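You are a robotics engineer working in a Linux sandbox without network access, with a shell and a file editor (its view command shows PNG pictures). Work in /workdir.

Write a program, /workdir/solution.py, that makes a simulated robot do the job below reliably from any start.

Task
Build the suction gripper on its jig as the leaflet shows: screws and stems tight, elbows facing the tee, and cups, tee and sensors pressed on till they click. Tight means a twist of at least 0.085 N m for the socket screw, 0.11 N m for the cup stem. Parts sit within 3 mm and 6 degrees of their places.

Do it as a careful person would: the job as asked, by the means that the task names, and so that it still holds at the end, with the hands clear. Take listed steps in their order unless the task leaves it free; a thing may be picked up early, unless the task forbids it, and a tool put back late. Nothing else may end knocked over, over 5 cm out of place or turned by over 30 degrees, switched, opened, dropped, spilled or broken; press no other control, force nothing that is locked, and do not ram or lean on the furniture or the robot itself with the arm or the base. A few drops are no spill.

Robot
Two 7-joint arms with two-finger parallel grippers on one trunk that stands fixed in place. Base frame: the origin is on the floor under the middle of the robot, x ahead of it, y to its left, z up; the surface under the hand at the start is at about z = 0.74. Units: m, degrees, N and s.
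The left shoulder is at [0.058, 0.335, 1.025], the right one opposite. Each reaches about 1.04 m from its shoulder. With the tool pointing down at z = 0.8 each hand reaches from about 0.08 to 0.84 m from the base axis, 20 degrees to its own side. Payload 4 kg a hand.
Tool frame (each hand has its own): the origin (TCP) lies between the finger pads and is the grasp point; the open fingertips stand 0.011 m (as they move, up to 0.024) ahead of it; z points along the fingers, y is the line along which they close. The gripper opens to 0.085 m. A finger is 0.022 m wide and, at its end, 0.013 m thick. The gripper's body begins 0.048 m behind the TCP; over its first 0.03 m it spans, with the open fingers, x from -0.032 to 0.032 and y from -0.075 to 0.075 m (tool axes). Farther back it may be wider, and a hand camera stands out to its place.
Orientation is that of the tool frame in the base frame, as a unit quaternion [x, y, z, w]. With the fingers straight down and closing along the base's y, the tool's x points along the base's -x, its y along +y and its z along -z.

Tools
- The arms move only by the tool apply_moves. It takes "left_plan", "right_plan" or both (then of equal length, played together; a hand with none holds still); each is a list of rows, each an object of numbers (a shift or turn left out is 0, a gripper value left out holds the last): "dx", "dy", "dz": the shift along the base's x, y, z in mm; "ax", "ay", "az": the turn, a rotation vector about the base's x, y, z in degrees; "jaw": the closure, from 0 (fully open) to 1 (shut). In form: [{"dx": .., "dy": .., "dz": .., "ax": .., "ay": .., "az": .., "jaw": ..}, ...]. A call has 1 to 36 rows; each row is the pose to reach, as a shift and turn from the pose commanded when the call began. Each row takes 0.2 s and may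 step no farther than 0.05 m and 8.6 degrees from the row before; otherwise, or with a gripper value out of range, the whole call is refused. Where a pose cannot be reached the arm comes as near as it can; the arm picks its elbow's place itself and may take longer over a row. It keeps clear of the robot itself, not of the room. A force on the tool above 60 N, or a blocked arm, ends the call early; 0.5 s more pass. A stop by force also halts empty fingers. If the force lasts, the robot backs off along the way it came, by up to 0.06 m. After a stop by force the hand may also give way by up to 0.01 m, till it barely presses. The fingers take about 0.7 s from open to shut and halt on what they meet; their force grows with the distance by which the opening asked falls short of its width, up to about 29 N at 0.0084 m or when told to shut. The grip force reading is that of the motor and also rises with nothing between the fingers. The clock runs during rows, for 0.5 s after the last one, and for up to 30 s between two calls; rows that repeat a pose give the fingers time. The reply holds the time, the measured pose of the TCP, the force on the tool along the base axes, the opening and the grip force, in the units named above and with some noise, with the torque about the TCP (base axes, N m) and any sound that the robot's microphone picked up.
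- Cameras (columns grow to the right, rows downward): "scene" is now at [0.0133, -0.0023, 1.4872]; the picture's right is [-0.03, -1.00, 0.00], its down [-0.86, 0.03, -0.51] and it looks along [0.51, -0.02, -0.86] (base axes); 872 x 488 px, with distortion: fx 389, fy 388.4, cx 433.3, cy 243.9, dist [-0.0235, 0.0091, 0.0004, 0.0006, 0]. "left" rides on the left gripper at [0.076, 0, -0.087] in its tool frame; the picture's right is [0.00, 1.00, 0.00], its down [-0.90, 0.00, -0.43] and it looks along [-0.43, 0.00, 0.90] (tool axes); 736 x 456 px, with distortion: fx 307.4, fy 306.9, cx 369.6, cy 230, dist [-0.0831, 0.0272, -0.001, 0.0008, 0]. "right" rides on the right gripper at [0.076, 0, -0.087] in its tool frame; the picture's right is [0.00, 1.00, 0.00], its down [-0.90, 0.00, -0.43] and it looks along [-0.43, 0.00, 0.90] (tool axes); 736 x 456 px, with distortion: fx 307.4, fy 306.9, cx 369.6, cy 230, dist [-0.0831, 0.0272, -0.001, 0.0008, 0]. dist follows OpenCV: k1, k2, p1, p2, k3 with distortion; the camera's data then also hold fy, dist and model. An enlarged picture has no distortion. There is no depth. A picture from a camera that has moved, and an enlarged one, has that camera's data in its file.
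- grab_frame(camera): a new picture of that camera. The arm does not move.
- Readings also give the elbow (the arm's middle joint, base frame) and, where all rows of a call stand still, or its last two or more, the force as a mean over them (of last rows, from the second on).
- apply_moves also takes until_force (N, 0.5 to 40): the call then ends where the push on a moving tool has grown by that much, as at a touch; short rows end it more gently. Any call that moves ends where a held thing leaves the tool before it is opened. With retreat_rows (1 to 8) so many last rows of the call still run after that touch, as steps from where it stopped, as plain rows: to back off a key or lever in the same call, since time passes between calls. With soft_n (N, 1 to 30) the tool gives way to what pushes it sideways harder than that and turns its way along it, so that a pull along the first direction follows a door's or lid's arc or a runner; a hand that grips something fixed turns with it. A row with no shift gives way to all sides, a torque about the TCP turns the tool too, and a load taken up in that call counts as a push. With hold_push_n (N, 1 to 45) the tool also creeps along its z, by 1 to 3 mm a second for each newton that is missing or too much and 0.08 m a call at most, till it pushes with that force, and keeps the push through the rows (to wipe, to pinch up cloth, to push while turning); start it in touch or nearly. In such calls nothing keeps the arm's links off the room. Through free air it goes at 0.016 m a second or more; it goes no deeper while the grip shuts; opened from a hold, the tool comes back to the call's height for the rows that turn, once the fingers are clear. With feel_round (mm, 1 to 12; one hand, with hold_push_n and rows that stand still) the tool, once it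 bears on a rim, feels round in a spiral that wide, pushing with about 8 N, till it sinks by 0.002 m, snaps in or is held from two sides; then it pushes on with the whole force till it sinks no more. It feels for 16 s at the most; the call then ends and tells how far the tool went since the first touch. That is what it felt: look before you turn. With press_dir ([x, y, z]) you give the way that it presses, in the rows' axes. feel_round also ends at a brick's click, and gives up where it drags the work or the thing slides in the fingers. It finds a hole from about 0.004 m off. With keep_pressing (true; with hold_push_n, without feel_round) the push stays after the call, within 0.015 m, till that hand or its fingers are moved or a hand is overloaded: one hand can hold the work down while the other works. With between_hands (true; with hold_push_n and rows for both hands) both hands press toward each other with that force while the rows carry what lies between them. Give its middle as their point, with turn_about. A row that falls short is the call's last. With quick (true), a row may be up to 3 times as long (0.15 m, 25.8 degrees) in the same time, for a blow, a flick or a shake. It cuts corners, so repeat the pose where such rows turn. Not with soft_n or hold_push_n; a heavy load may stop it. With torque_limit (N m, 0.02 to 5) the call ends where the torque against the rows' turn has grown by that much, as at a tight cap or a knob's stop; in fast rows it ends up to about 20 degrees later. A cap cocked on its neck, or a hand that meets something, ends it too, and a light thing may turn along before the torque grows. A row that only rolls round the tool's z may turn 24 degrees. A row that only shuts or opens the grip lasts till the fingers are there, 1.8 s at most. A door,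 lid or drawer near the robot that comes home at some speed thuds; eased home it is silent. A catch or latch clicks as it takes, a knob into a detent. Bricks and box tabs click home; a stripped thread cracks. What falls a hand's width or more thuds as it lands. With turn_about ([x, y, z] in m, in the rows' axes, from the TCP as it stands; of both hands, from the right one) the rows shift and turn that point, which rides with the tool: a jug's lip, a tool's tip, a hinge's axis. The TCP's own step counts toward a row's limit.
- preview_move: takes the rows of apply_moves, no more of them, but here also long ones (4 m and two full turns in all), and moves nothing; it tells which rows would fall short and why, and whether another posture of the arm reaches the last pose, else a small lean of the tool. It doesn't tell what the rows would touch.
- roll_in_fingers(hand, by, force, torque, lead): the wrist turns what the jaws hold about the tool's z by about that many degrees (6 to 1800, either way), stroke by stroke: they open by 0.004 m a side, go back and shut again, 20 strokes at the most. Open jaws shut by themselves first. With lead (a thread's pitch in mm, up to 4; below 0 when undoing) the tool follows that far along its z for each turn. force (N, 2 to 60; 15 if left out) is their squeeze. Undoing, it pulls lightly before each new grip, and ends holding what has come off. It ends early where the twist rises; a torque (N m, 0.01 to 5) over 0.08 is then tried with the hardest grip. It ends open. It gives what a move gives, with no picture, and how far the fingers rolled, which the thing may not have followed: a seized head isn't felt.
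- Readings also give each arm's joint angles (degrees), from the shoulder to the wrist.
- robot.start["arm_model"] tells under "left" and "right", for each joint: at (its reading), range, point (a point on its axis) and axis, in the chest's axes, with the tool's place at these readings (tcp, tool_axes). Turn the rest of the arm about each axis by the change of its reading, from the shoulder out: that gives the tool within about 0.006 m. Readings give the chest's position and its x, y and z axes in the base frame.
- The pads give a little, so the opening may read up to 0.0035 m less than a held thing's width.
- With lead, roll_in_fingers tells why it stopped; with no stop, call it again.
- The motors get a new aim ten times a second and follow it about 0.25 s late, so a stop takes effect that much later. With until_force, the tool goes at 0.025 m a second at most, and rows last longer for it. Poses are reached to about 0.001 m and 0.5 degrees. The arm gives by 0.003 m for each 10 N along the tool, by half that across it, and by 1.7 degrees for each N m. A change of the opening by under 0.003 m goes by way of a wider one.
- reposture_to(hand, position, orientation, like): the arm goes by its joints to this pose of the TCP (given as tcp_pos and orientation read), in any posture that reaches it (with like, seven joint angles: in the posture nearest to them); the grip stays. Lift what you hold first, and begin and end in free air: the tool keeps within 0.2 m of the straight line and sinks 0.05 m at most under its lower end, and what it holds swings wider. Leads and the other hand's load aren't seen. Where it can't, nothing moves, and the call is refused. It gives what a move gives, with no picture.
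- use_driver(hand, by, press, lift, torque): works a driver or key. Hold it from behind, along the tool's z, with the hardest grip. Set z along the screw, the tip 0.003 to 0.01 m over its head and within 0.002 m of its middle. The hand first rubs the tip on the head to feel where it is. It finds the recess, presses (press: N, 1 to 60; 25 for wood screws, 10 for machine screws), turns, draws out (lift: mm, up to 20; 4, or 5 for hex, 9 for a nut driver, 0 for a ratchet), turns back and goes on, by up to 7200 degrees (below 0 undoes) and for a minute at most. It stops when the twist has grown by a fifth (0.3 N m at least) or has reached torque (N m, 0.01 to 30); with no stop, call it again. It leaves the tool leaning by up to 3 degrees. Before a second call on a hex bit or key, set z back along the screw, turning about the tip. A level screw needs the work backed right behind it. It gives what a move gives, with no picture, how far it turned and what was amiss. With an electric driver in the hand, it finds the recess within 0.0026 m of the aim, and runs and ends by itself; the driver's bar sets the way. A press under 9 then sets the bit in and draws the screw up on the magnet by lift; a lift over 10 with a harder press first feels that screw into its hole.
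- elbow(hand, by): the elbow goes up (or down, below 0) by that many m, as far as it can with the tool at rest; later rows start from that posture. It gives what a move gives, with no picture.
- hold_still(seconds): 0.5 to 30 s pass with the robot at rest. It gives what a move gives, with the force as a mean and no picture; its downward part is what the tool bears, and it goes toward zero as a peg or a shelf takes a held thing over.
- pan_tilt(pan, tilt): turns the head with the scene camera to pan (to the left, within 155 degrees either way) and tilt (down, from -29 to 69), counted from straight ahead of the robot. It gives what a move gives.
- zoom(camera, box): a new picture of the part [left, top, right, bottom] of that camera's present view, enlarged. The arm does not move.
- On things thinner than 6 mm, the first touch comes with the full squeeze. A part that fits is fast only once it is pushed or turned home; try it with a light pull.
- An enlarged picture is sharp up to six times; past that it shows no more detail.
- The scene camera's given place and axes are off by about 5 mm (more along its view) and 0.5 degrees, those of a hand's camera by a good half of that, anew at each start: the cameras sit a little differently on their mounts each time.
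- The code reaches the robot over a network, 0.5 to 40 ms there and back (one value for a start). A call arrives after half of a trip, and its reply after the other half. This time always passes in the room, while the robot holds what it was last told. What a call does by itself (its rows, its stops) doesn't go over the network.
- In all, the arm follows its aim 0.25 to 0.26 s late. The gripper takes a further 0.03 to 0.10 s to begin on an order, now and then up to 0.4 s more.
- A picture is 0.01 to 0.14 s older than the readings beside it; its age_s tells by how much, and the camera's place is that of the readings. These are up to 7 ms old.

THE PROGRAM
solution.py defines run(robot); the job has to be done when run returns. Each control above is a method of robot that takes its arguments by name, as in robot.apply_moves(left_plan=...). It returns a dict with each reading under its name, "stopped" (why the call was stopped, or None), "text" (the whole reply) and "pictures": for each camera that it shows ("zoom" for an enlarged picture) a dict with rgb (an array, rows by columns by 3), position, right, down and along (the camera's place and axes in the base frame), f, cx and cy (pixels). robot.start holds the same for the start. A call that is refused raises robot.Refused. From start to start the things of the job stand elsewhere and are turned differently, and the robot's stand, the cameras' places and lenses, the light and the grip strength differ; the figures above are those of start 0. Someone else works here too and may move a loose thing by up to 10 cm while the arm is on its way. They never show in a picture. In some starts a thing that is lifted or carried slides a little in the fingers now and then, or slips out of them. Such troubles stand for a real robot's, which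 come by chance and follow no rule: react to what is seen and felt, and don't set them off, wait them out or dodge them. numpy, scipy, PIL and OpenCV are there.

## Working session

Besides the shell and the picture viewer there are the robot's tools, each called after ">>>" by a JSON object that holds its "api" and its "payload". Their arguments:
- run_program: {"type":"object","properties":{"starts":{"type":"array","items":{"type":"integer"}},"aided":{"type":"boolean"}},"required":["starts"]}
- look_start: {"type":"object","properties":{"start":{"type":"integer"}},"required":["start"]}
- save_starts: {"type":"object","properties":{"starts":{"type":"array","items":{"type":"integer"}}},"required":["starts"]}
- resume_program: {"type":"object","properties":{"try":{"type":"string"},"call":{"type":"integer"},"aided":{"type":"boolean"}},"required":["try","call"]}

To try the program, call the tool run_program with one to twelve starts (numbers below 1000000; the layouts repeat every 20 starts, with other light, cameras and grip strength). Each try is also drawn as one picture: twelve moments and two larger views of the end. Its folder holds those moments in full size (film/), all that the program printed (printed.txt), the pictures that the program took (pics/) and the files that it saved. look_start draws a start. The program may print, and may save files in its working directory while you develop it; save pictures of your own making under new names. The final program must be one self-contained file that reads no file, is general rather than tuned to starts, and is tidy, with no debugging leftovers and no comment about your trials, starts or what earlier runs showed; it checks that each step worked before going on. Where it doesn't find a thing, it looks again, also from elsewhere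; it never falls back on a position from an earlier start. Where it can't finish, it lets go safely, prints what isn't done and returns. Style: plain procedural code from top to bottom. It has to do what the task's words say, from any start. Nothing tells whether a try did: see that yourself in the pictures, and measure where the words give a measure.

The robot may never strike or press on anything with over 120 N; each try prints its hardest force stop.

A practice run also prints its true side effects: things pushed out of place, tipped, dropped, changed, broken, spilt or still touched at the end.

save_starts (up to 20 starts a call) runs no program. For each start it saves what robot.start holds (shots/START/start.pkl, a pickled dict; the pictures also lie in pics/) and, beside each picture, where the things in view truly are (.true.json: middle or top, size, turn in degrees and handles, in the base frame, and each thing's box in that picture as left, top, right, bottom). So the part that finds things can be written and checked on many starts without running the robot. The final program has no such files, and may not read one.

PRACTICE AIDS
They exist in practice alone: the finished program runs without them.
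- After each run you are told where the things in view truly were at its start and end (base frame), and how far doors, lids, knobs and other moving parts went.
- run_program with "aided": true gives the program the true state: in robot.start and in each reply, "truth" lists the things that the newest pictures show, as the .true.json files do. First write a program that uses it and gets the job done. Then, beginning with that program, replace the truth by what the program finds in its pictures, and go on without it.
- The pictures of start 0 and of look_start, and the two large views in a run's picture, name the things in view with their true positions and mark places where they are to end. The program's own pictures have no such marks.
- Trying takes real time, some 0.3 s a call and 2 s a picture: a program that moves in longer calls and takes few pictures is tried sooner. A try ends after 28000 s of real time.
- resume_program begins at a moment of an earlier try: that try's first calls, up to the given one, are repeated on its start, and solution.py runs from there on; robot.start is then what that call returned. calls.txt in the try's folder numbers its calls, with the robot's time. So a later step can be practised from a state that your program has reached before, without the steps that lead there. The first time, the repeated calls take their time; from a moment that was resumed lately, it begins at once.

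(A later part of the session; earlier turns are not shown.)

```bash
cd /workdir && ls && wc -l src/*.py && cat /tmp/r0.txt | tail -20; cat /tmp/r1.txt | tail -20
```

```text
__pycache__
dev
mont.py
pics
runs
shots
solution.py
src
start0
stats.py
v
v.png
  223 src/a_geometry.py
  179 src/b_parts.py
  178 src/c_vision.py
  281 src/d_arms.py
  340 src/e_survey.py
  169 src/f_grips.py
  269 src/g_handling.py
  296 src/h_building.py
   63 src/z_run.py
 1998 total
```

```bash
cd /workdir && python3 dev/ev.py 026 2>&1 | head -150
```

```text
/workdir/dev/ev.py:22: SyntaxWarning: invalid escape sequence '\['
  for k,v in (('left the tool','LEFT'),('< look.*False','lookF'),('> search','search'),('> push_out','PUSH'),('FORCED','F!'),('FAILED','FAILED'),('< examine = \[0\.','exF'),('> hand_over','ho'),('< hand_over = False','hoF'),('> set_down','sd'),('tighten = False','TIGHTF'),('choose_grip.*= None','gripNone'),('feel_round','feel'),('start_thread.*False','threadF'),('till_click.*False','clickF'),('seen_on_assembly.*= None','unseen'),('sight_assembly.*= False','noasm'),('thud','thud'),('crack','CRACK'),('blocked|60 N','BLOCK'),('< pick.*False','pickF')):
026_start40 2700s bl:146[F!,insF,search,LEFT,insF,search] do1:240[F!,insF,unseen2,search,exF,sd,search,pickF,sd,search,ho] do2:189[insF,search,LEFT,exF,F!,insF,search,sd,search,ho] ba:296[F!,insF,unseen2,search,sd,search,F!,insF,unseen2,search,LEFT,insF,search,2tries] sc1:306[F!,insF,search,200°] sc2:318[F!,insF,search,198°] st1:702[F!,insF,search,exF2,sd,search,ho,threadF2,feel,threadF,FAILED,sd] st2:478[F!,insF,search,threadF,feel,threadF,4tries] | STOPPED BY RuntimeError('dev time cap')
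026_start41 2305s bl:67 do1:35 do2:22 ba:25 sc1:127[202°] sc2:178[LEFT,211°] st1:348[F!,insF,search,sd,search,sd,search,ho,-6°] st2:102[-5°] el1:40 el2:27 sp1:85[F!,insF,search] sp2:39 cu1:24 cu2:663[thud,F!,insF,search,exF13,search,exF6,FAILED] te:251[F!,insF,unseen2,search,exF,F!,insF,unseen2,search,exF] se1:112[F!,insF,search] se2:114[F!,insF,search,ho] | Not done: cup 2 is not built in
026_start42 732s bl:67 do1:175[F!,insF,unseen2,search,exF2,sd,search,ho] do2:139[F!,insF,search,ho] ba:328[F!,insF,search,thud,F!,insF,search,gripNone,PUSH,search,gripNone,PUSH,search,gripNone,PUSH,search,gripNone,FAILED] | Not done: bar is not built in; screw 1 is not built in; screw 2 is not built in; stem 1 is not built in; stem 2 is not built in; elbow 1 is not built in; elbow 2 is not built in; spacer 1 is not built
026_start43 2700s bl:66 do1:34 do2:22 ba:25 sc1:223[210°] sc2:184[207°] st1:679[F!,insF,search,exF14,FAILED] st2:156[-2°] el2:54 sp2:68 cu2:56 te:598[F!,insF,unseen2,search,sd,search,exF,ho,F!,insF,search,ho,feel,3tries] se1:273[F!,insF,search,exF,ho,feel,3tries] se2:234[F!,insF,search,LEFT,pickF2] | STOPPED BY RuntimeError('dev time cap')
026_start44 1860s bl:67 do1:35 do2:23 ba:24 sc1:118[LEFT,232°] sc2:134[203°] st1:164[F!,insF,search,-15°] st2:84[-8°] el1:142[F!,insF,search,sd,search] el2:89[F!,insF,search] sp1:33 sp2:25 cu1:24 cu2:267[lookF,pickF,search,thud,F!,insF,search,sd,search,sd,search] te:287[F!,insF,search,F!,insF,search,sd,search,ho] se1:210[F!,insF,search,ho] se2:104[F!,insF,search,2tries] | The gripper is built.
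026_start45 1445s bl:55 do1:275[F!,insF,search,pickF,search,gripNone,PUSH,search,sd,search,ho] do2:19[F!,insF] ba:241[F!,insF,search,F!,insF,search,sd,search] sc1:205[F!,insF,search,198°] sc2:218[LEFT,F!,insF,search,gripNone,PUSH,search,gripNone,PUSH,search,gripNone,PUSH,search,gripNone,FAILED] st1:164[F!,insF,search,-6°] st2:244[F!,insF,search,sd,search,ho,-9°] | Not done: screw 2 is not built in; elbow 1 is not built in; elbow 2 is not built in; spacer 1 is not built in; spacer 2 is not built in; cup 1 is not built in; cup 2 is not built in; tee is not built 
026_start46 2379s bl:63 do1:94[F!,insF,search,exF2] do2:179[F!,insF,unseen2,search,sd,search,ho] ba:228[F!,insF,search,F!,insF,unseen2,search,sd,search] sc1:251[F!,insF,search,exF,ho,LEFT,205°] sc2:195[F!,insF,search,211°] st1:683[F!,insF,search,sd,search,ho,threadF2,feel,threadF4,feel,threadF,7tries,insF,sd,search,ho,threadF4,FAILED,sd] st2:659[F!,insF,search,threadF7,7tries,insF,sd,search,ho,threadF7,7tries,insF,sd,search,FAILED] | Not done: stem 1 is not built in; stem 2 is not built in; elbow 1 is not built in; elbow 2 is not built in; spacer 1 is not built in; spacer 2 is not built in; cup 1 is not built in; cup 2 is not buil
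026_start47 2321s bl:60 do1:38[2tries] do2:22 ba:24 sc1:173[insF,LEFT,206°] sc2:173[209°] st1:91[-6°] st2:87[-5°] el1:39 el2:70[thud,F!,insF,search] sp1:72[F!,insF,search] sp2:84[sd,search] cu1:139[F!,insF,search,pickF,sd,search] cu2:24 te:481[F!,insF,search,exF,gripNone,PUSH,search,gripNone,PUSH,search,exF,gripNone,PUSH,search,exF,sd,search,exF,ho,thud,F!,insF,search,exF,ho] se1:378[F!,insF,search,sd,search,ho,LEFT,hoF,search,ho,2tries] se2:339[F!,insF,search,LEFT,pickF3,search,sd,search,ho] | The gripper is built.
026_start48 2452s bl:112[F!,insF,search] do1:69[F!,insF,search,exF] do2:682[F!,insF,unseen2,search,ho,LEFT,thud,hoF,search,exF17,gripNone,PUSH,search,exF6,FAILED] ba:252[F!,insF,search,F!,insF,search] sc1:311[F!,insF,search,204°] sc2:310[F!,insF,search,exF,LEFT,209°] st1:255[F!,insF,search,8°] st2:436[F!,LEFT,insF,search,sd,search,ho,-1°] | Not done: dowel 2 is not built in; elbow 1 is not built in; elbow 2 is not built in; spacer 1 is not built in; spacer 2 is not built in; cup 1 is not built in; cup 2 is not built in; tee is not built 
026_start49 2709s bl:68 do1:38 do2:22 ba:31[2tries] sc1:133[72°] sc2:142[LEFT,210°] st1:148[F!,insF,search,-4°] st2:96[-6°] el1:27 el2:43 sp1:79[sd,search] sp2:535[thud,F!,insF,search,exF6,sd,search] cu1:52 cu2:48 te:889[F!,insF,search,exF,pickF2,search,exF,sd,search,ho,F!,insF,search,exF,sd,search,exF,ho] se1:208[F!,insF,search,ho] se2:117[F!,insF,search,LEFT] | STOPPED BY RuntimeError('dev time cap')
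026_start50 2700s bl:104[F!,insF,search] do1:385[F!,insF,search,exF16] do2:178[F!,insF,search,exF,sd,search,ho] ba:258[pickF,F!,insF,search,F!,insF,search,pickF,sd,search] sc1:366[F!,insF,search,ho,202°] sc2:535[F!,insF,search,sd,search,ho,208°] st1:674[F!,insF,unseen2,search,exF2,gripNone,PUSH,search,exF,gripNone,PUSH,search,exF,gripNone,PUSH,search,exF,gripNone,FAILED] st2:174[F!,insF,search] | STOPPED BY RuntimeError('dev time cap')
026_start51 2701s bl:64 do1:37 do2:22 ba:25 sc1:163[LEFT,203°] sc2:135[LEFT,207°] st1:92[-8°] st2:275[F!,insF,search,exF,sd,search,ho,-6°] el1:336[F!,insF,search,sd,search,sd,search] el2:63 sp1:53 sp2:51 cu1:238[F!,insF,search,sd,search] cu2:50 te:551[F!,insF,search,F!,insF,search,sd,search,ho] se1:510[F!,insF,search2,LEFT,sd,search,ho] se2:4 | STOPPED BY RuntimeError('dev time cap')
```

```bash
cd /workdir && cat src/a_geometry.py src/b_parts.py
```

```text
"""Builds the suction gripper on its jig, in the order of the leaflet.

Lengths are in mm, angles in degrees, and a pose is a 4 x 4 matrix in the base frame.
A part's own frame has its origin in the middle of its foot and z up, as it sits when built in.
"""
import collections
import functools
import itertools

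import cv2
import numpy as np
from scipy import ndimage
from scipy.spatial.transform import Rotation

inv = np.linalg.inv
norm = np.linalg.norm


# ---------------------------------------------------------------- poses

def pose(x=0.0, y=0.0, z=0.0, yaw=0.0, pitch=0.0, roll=0.0):
    result = np.eye(4)
    result[:3, :3] = Rotation.from_euler("ZYX", [yaw, pitch, roll], degrees=True).as_matrix()
    result[:3, 3] = x, y, z
    return result


def nudged(start, shift=(0, 0, 0), turn=(0, 0, 0)):
    """The pose shifted, and turned about its own origin, both along the outer axes."""
    result = start.copy()
    result[:3, :3] = Rotation.from_rotvec(np.radians(turn)).as_matrix() @ start[:3, :3]
    result[:3, 3] += shift
    return result


def at_height(start, z):
    return nudged(start, (0, 0, z - start[2, 3]))


def turn_between(start, end):
    return np.degrees(Rotation.from_matrix(end[:3, :3] @ start[:3, :3].T).as_rotvec())


def carried(frame, points):
    return np.asarray(points, float) @ frame[:3, :3].T + frame[:3, 3]


def unit(vectors):
    return vectors / np.maximum(norm(vectors, axis=-1, keepdims=True), 1e-9)


def heading(vector):
    return np.degrees(np.arctan2(vector[1], vector[0]))


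def angle_between(a, b):
    return np.degrees(np.arccos(np.clip(unit(np.asarray(a, float)) @ unit(np.asarray(b, float)), -1, 1)))


def lean(frame):
    return angle_between(frame[:3, 2], (0, 0, 1))


def wrapped(angle, period=360.0):
    return (angle + period / 2) % period - period / 2


# ---------------------------------------------------------------- shapes
# A shape is a set of convex bodies: "planes" bound them, "skin" holds points on them
# (place, normal, colour) and "edges" holds points on their edges (place, direction,
# the normals of the two faces, and whether the edge shows only as an outline).

SIDES = 20
PLAIN, DARK, RED, GREEN, BLUE, BRASS, ORANGE = range(7)
NOTHING = dict(planes=np.zeros((0, SIDES + 2, 4)), edges=np.zeros((0, 13)), skin=np.zeros((0, 7)),
               corners=np.zeros((0, 3)))


def spaced(a, b, step):
    count = max(int(norm(np.subtract(b, a)) / step + 0.5), 1)
    return a + np.outer((np.arange(count) + 0.5) / count, np.subtract(b, a))


def around(count, radius, z):
    angles = np.arange(count) * 2 * np.pi / count
    return np.c_[radius * np.cos(angles), radius * np.sin(angles), np.full(count, z)]


def rows_of(*columns):
    count = max(len(column) for column in columns if np.ndim(column) == 2)
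    return np.hstack([np.broadcast_to(column, (count, np.shape(column)[-1])) for column in columns])


def bounds(lower, upper):
    sides = unit(np.cross(np.roll(lower, -1, 0) - lower, upper - lower))
    planes = np.vstack([np.c_[sides, (sides * lower).sum(1)], [0, 0, -1, -lower[0, 2]], [0, 0, 1, upper[0, 2]]])
    return np.pad(planes, ((0, SIDES - len(lower)), (0, 0)), mode="edge")


def prism(lower, upper, colour=PLAIN, step=None):
    """The body between two level polygons."""
    planes = bounds(lower, upper)
    step = step or np.clip(np.ptp(np.vstack([lower, upper]), axis=0).max() / 50, 0.8, 4.0)
    edges, skin = [], []
    for i in range(len(lower)):
        j = (i + 1) % len(lower)
        for a, b, other in ((lower[i], lower[j], (0, 0, -1)), (upper[i], upper[j], (0, 0, 1)),
                            (lower[j], upper[j], planes[j, :3])):
            edges.append(rows_of(spaced(a, b, step), unit(b - a), planes[i, :3], other, [0]))
        for a, b in zip(spaced(lower[i], lower[j], 4 * step), spaced(upper[i], upper[j], 4 * step)):
            skin.append(rows_of(spaced(a, b, 4 * step), planes[i, :3], [colour]))
            for rim, level, facing in ((a, lower, -1), (b, upper, 1)):
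                skin.append(rows_of([0.7 * rim + 0.3 * level.mean(0)], (0, 0, facing), [colour]))
    return dict(planes=planes[None], edges=np.vstack(edges), skin=np.vstack(skin), corners=np.vstack([lower, upper]))


def box(x0, x1, y0, y1, z0, z1, colour=PLAIN, step=None):
    corners = np.array([[x0, y0], [x1, y0], [x1, y1], [x0, y1]], float)
    return prism(rows_of(corners, [z0]), rows_of(corners, [z1]), colour, step)


def turned(*profile, step=0.8):
    """A round body from its profile, foot first: (radius, height), with a colour wherever a new one begins."""
    points = np.array([point[:2] for point in profile], float)
    normals = np.vstack([(0, -1), unit(np.diff(points, axis=0))[:, ::-1] * (1, -1), (0, 1)])
    planes, edges, skin, corners, colour = [], [], [], [], PLAIN
    for i, (radius, z) in enumerate(points):
        count = int(2 * np.pi * radius / step)
        soft = normals[i] @ normals[i + 1] > 0.5 and not (i and len(profile[i]) > 2)
        colour = profile[i][2] if len(profile[i]) > 2 else colour
        edges.append(rows_of(around(count, radius, z), np.cross((0, 0, 1), around(count, 1, 0)),
                             around(count, *normals[i]), around(count, *normals[i + 1]), [soft]))
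        corners.append(around(8, radius, z))
        if i in (0, len(points) - 1):
            skin.append(rows_of(around(12, 0.8 * radius, z), (0, 0, 1 if i else -1), [colour]))
        if i + 1 < len(points) and points[i + 1, 1] > z:
            planes.append(bounds(around(SIDES, radius, z), around(SIDES, *points[i + 1])))
            faces = around(96, *normals[i + 1])[1::2]
            slope = unit(points[i + 1] - points[i])
            for point in spaced(points[i], points[i + 1], step):
                edges.append(rows_of(around(48, *point), around(48, *slope), faces, np.roll(faces, 1, 0), [1]))
            for point in spaced(points[i], points[i + 1], 4 * step):
                skin.append(rows_of(around(12, *point), around(12, *normals[i + 1]), [colour]))
    return dict(planes=np.array(planes), edges=np.vstack(edges), skin=np.vstack(skin), corners=np.vstack(corners))


def circle(x, y, z, radius, facing=1, step=1.0):
    """The rim of a hole, or a mark, on a face that looks up (1) or down (-1)."""
    count = int(2 * np.pi * radius / step)
    return dict(NOTHING, edges=rows_of(around(count, radius, z) + (x, y, 0), np.cross((0, 0, 1), around(count, 1, 0)),
                                       (0, 0, facing), (0, 0, facing), [0]))


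def lines(facing, step, *ends):
    """Straight marks that show from the side that they face."""
    return dict(NOTHING, edges=np.vstack([rows_of(spaced(a, b, step), unit(np.subtract(b, a)), facing, facing, [0])
                                          for a, b in ends]))


def joined(*shapes):
    return {key: np.concatenate([shape[key] for shape in (NOTHING, *shapes)]) for key in NOTHING}


def placed(shape, frame):
    turn, shift = frame[:3, :3].T, frame[:3, 3]
    normals = shape["planes"][..., :3] @ turn
    edges, skin = shape["edges"], shape["skin"]
    return dict(planes=np.dstack([normals, shape["planes"][..., 3] + normals @ shift]),
                edges=np.c_[edges[:, :3] @ turn + shift, (edges[:, 3:12].reshape(-1, 3) @ turn).reshape(-1, 9),
                            edges[:, 12]],
                skin=np.c_[skin[:, :3] @ turn + shift, skin[:, 3:6] @ turn, skin[:, 6]],
                corners=shape["corners"] @ turn + shift)


def in_sight(points, eye, planes):
    """Tells for each point whether no body stands between it and the eye."""
    if not len(planes) or not len(points):
        return np.ones(len(points), bool)
    flat = planes.reshape(-1, 4).astype(np.float32)
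    at_point = points.astype(np.float32) @ flat[:, :3].T - flat[:, 3] + 0.2
    at_eye = flat[:, :3] @ eye.astype(np.float32) - flat[:, 3]
    fall = at_point - at_eye
    crossing = at_point / np.where(fall == 0, np.float32(1e-6), fall)
    shape = (len(points), *planes.shape[:2])
    enters = np.where(fall > 0, crossing, np.float32(0)).reshape(shape).max(2)
    leaves = np.where(fall <= 0, crossing, np.float32(1)).reshape(shape).min(2)
    return ~(np.maximum(enters, 0) < np.minimum(leaves, 1)).any(1)


def outline(shape, frame, eye, screen=NOTHING, most=500):
    """The shape's edges that the eye can see when it stands at this pose, in the shape's frame."""
    edges = shape["edges"]
    own_eye = carried(inv(frame), eye)
    ray = own_eye - edges[:, :3]
    first, second = (ray * edges[:, 6:9]).sum(1) > 0, (ray * edges[:, 9:12]).sum(1) > 0
    edges = thinned(edges[np.where(edges[:, 12] > 0, first ^ second, first | second)], most)
    edges = edges[in_sight(edges[:, :3], own_eye, shape["planes"])]
    return edges[in_sight(carried(frame, edges[:, :3]), eye, screen["planes"]), :6]


def thinned(rows, most):
    return rows if len(rows) <= most else rows[np.linspace(0, len(rows) - 1, most).astype(int)]


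def gaps(points, planes):
    """How far each point is from the bodies at least; below 0 where it is inside one."""
    result = np.full(len(points), np.inf)
    points = np.asarray(points, np.float32).T
    for body in planes.astype(np.float32):
        result = np.minimum(result, (body[:, :3] @ points - body[:, 3:]).max(0))
    return result


def middle(shape):
    return (shape["edges"][:, :3].min(0) + shape["edges"][:, :3].max(0)) / 2


def grid(radius, step):
    """Level shifts that fill a disc."""
    ticks = np.arange(-int(radius / step), int(radius / step) + 1) * step
    shifts = np.array(np.meshgrid(ticks, ticks, [0.0])).reshape(3, -1).T
    return shifts[norm(shifts, axis=1) <= radius]



# ---------------------------------------------------------------- the parts and the bench

def both(make):
    return joined(make(-1), make(1))


def sideways(shape, z, yaw=0):
    return placed(shape, pose(z=z, yaw=yaw, pitch=90))


TRAY_SLOTS = {"dowel 1": (-82.5, -54, 5), "dowel 2": (-27.5, -54, 5), "screw 1": (-82.5, 0, 5), "screw 2": (-82.5, 54, 5),
              "stem 1": (-27.5, 0, 7), "stem 2": (-27.5, 54, 7), "sensor 1": (27.5, 0, 7), "sensor 2": (27.5, 54, 7),
              "tee": (82, -40, 7, 90), "key": (88, 56, 14)}

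SHAPES = dict(
    block=joined(box(-26, 26, -22, 22, 0, 40), circle(0, 0, 0, 10.3, -1),
                 both(lambda s: joined(circle(18 * s, 0, 40, 3.3), circle(0, 14 * s, 40, 4.4)))),
    dowel=joined(turned((2.9, 0), (3.9, 1.4), (3.9, 22.6), (2.9, 24)),
                 circle(0, 0, 0, 2.9, -1, 0.5), circle(0, 0, 24, 2.9, 1, 0.5)),
    bar=joined(box(-100, 100, -21.8, 21.8, 0, 8, RED, 0.8),
               *(circle(s * x, s * y, 8, r, 1, 1.5) for s in (-1, 1) for x, y, r in
                 ((18, 0, 3.5), (0, 14, 4.4), (55, 0, 4.28), (55, 0, 7.8), (87, 0, 4.28))), circle(0, 0, 8, 4.28, 1, 1.5)),
    screw=joined(turned((2.4, 0, DARK), (2.9, 0.8), (2.9, 14), (4.8, 14), (4.8, 19.7), (4.5, 20)),
                 circle(0, 0, 20, 3.1, 1, 0.8)),
    stem=joined(turned((2.8, 0), (4, 1.2), (4, 8)), prism(around(6, 9.75, 8), around(6, 9.75, 20)),
                turned((4.44, 20), (4.44, 48.5), (3.3, 50)), circle(0, 0, 50, 2.9, 1, 0.6)),
    elbow=joined(turned((8.4, 0, DARK), (8.85, 0.5), (8.85, 12.6), (8.5, 13)), circle(0, 0, 13, 4.9), circle(0, 0, 0, 4.9, -1),
                 sideways(turned((5.8, 6, DARK), (5.8, 19.5), (5.95, 19.7, BLUE), (5.95, 22.5)), 6.5)),
    spacer=joined(turned((7.6, 0, BRASS), (7.92, 0.5), (7.92, 9.5), (7.6, 10)), circle(0, 0, 10, 7.6), circle(0, 0, 0, 7.6, -1),
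                  circle(0, 0, 10, 5.1), circle(0, 0, 0, 5.1, -1)),
    cup=turned((8, 0, GREEN), (8, 7.6), (7, 8), (9.4, 10.6), (7, 13.5), (10.75, 17.8)),
    tee=joined(turned((2.5, 0), (3.8, 1.2), (3.8, 8), (7, 8, DARK), (7, 35.3), (6.4, 36)), both(lambda s: sideways(
        turned((5.8, 4, DARK), (5.8, 11.9), (5.9, 12, BLUE), (5.9, 14), (3, 14, PLAIN), (3, 30.7)), 25.8, 90 + 90 * s))),
    sensor=turned((2.9, 0), (3.9, 1.2), (3.9, 7.4), (5.95, 7.4), (5.95, 40.8, ORANGE), (5.95, 52.4), (5.4, 53)),
    jig=joined(box(-94.8, 94.8, -59.8, 59.8, 0, 15.6), turned((16, 15.6), (16, 41.6)), box(-8.5, 8.5, -5.8, 5.8, 42, 61.5)),
    tray=joined(box(-105, 105, -80, 80, 0, 14),
                *(circle(x, y, 14, 4.3, 1, 2) for x, y, *_ in TRAY_SLOTS.values())),
    key=joined(turned((9, 0), (9, 34), (4, 34), (4, 86), step=2), box(-12, 12, -40, 40, 85, 105)),
    rest=joined(box(-80, 80, -25, 25, 0, 4), both(lambda s: box(70 * s - 4, 70 * s + 4, -25, 25, 4, 16))),
    leaflet=placed(joined(box(0, 4, -210, 210, 0, 300), box(-0.6, 0, -177, -63, 31, 56, RED),
                          box(-0.3, 0, -174, -66, 9, 78, DARK)), pose(z=4, pitch=30)),
    neighbour=joined(box(-140, 60, -700, -440, 0, 14), box(60, 260, -700, -460, 0, 75)))

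# grip: height of the fingertips over the foot; closings: the step between the directions to grip it from;
# period: the turn that leaves it the same; entry, seat: height of its foot over the table where it first meets
# its counterpart, and when home; inside: the depth at which it has found its way in;
# fallen, propped: how it may come to lie, flat or against something, as (tilt, turn about its own axis).
Part = collections.namedtuple("Part", "grip closings period entry seat inside fallen propped")


def tilts(angles, spins=(0,)):
    return list(itertools.product(angles, spins))


ASLANT = (15, 30, 45, 60, 75, 105, 120, 135, 150, 165)
PARTS = dict(
    block=Part(22, 90, 180, 62, 42, 18, [(90, 0), (90, 90), (180, 0)], tilts((20, 45, 70, 110, 135, 160), (0, 90))),
    dowel=Part(14.5, 15, 15, 82, 70, 9, [(90, 0)], tilts(ASLANT[:5])),
    bar=Part(1.3, 180, 180, 94, 82, 10, [(4.5, 0), (9, 0)], tilts((14, 21, 28, 35)) + tilts((15, 30, 50, 70, 90), [90])),
    screw=Part(14.5, 15, 15, 90, 76, 5, [(82, 0), (180, 0)], tilts(ASLANT)),
    stem=Part(28, 15, 15, 90, 82.5, 1.8, [(90, 30), (98, 30)], tilts(ASLANT, [30])),
    elbow=Part(1.5, 90, 360, 133, 102.5, 4, [(90, 90)], tilts((30, 60), (0, 90, 180)) + tilts([90], (45, 70, 135))),
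    spacer=Part(1.5, 15, 15, 133, 115.5, 4, [(90, 0)], tilts((22, 45, 68))),
    cup=Part(3, 15, 15, 133, 125.5, 1.8, [(80, 0), (180, 0)], tilts((25, 50, 105, 130, 155))),
    tee=Part(21, 180, 180, 90, 82, 1.8, [(90, 90), (180, 0)], tilts((45, 70, 90, 110, 140), (50, 70, 90, 110, 130))),
    sensor=Part(34, 15, 15, 90, 82, 1.8, [(90, 0), (180, 0)], tilts(ASLANT)))
ROUND = ("dowel", "screw", "spacer", "cup", "sensor")
PINS = ("dowel", "screw", "stem", "tee", "sensor")
CLICKING = ("cup", "tee", "sensor")
FASTENED = ("screw", "stem", *CLICKING)

# length: how far it screws in; strokes: the long turns that run it down; tight: the twist in N m that the job asks for.
Thread = collections.namedtuple("Thread", "length strokes tight")
THREADS = dict(screw=Thread(5.5, 6, 0.085), stem=Thread(3.7, 3, 0.11))

# The leaflet's steps: each part with its seat (x, y, turn) on the assembly.
STEPS = {"block": (0, 0, 0), "dowel 1": (0, -14, 0), "dowel 2": (0, 14, 0), "bar": (0, 0, 0),
         "screw 1": (-18, 0, 0), "screw 2": (18, 0, 0), "stem 1": (-55, 0, 0), "stem 2": (55, 0, 0),
         "elbow 1": (-55, 0, 0), "elbow 2": (55, 0, 180), "spacer 1": (-55, 0, 0), "spacer 2": (55, 0, 0),
         "cup 1": (-55, 0, 0), "cup 2": (55, 0, 0), "tee": (0, 0, 0), "sensor 1": (-87, 0, 0), "sensor 2": (87, 0, 0)}
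LOOSE = ("bar", "block", "cup 1", "cup 2", "elbow 1", "elbow 2", "spacer 1", "spacer 2")
TABLE = 740.0

STATE = {}
THINGS = {}
BODIES = {}
LAST_SEEN = {}
BUILT = []
FLAWS = []


def kind_of(name):
    return name.split()[0]


def put(name, frame):
    """Notes where a thing is."""
    body = placed(SHAPES[kind_of(name)], frame)
    centre = carried(frame, middle(SHAPES[kind_of(name)]))
    THINGS[name], LAST_SEEN[name] = frame, centre
    BODIES[name] = dict(body, centre=centre, radius=norm(body["corners"] - centre, axis=1).max())


def forget(name):
    THINGS.pop(name, None)
    BODIES.pop(name, None)


def seat_of(name, height=0.0):
    """The part's pose when it is built in, or that far over it."""
    x, y, yaw = STEPS[name]
    return STATE["assembly"] @ pose(x, y, PARTS[kind_of(name)].seat + height, yaw)


def note_assembly(frame):
    """Notes where the spigot is and how the parts on it are turned."""
    STATE["assembly"] = pose(*frame[:2, 3], TABLE, heading(frame[:3, 0]))
    put("jig", pose(*frame[:2, 3], TABLE, heading(THINGS["jig"][:3, 0])))
    for name in BUILT:
        put(name, seat_of(name))


def others(point, radius, without=()):
    """The bodies of the things near a point, to hide what lies behind them."""
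    return dict(NOTHING, planes=np.concatenate([NOTHING["planes"]] + [
        body["planes"] for name, body in BODIES.items()
        if name not in without and norm(body["centre"] - point) < radius + body["radius"]]))


def distance(shape, frame, body):
    points = carried(frame, thinned(shape["edges"], 700)[:, :3])
    return min(gaps(points, body["planes"]).min(),
               gaps(carried(inv(frame), thinned(body["edges"], 500)[:, :3]), shape["planes"]).min())


def apart_from_things(shape, frame, without, enough):
    """How near the shape at this pose comes to a thing, up to enough."""
    bodies = [body for name, body in BODIES.items() if name not in without]
    for body, rough in zip(bodies, gaps(carried(inv(frame), [body["centre"] for body in bodies]), shape["planes"])):
        if rough - body["radius"] < enough:
            enough = min(enough, distance(shape, frame, body))
    return enough


def clearance(shape, frame, without=(), enough=12.0):
    """How near the shape at this pose comes to the table or to a thing on it, up to enough."""
    return apart_from_things(shape, frame, without, min(carried(frame, shape["corners"])[:, 2].min() - TABLE, enough))


def resting(kind, point, yaw=0, tilt=0, spin=0):
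    """The part's pose when it lies like that with its middle over a point of a level surface."""
    frame = pose(yaw=yaw, pitch=tilt) @ pose(yaw=spin)
    centre = carried(frame, middle(SHAPES[kind]))
    return nudged(frame, np.subtract(point, (*centre[:2], carried(frame, SHAPES[kind]["corners"])[:, 2].min())))


def ways_to_rest(kind, attitude, step):
    """The part's poses on a level surface in this attitude, turned every way, with its middle over the origin."""
    period = 360 if attitude[0] % 180 else 1 if kind in ROUND else 60 if kind == "stem" else PARTS[kind].period
    return [resting(kind, (0, 0, 0), yaw, *attitude) for yaw in np.arange(0, period, step)]


def free_places(kind, points):
    """The places over and under these points where such a part may have come to rest."""
    points = points * (1, 1, 0) + (0, 0, TABLE)
    planes = others(points.mean(0), np.ptp(points, axis=0).max() + 100)["planes"]
    places = [points[gaps(points + (0, 0, 5), planes) > 0.5]] + [points + (0, 0, 16)] * (kind == "bar")
    for name, height in (("jig", 16), ("tray", 14), ("rest", 4), ("block", 40), ("bar", 8)):
        if name in THINGS:
            flat = points + (0, 0, THINGS[name][2, 3] + height - TABLE)
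            borne = gaps(flat - (0, 0, 2), BODIES[name]["planes"]) < 0
            places.append(flat[borne & (gaps(flat + (0, 0, 5), planes) > 0.5)])
    for name, slot in TRAY_SLOTS.items():
        place = carried(THINGS["tray"], [slot[:3]])
        if kind_of(name) == kind and name not in THINGS and norm((points - place)[:, :2], axis=1).min() < 5:
            places.append(place + grid(2, 1))
    return np.vstack(places)
```

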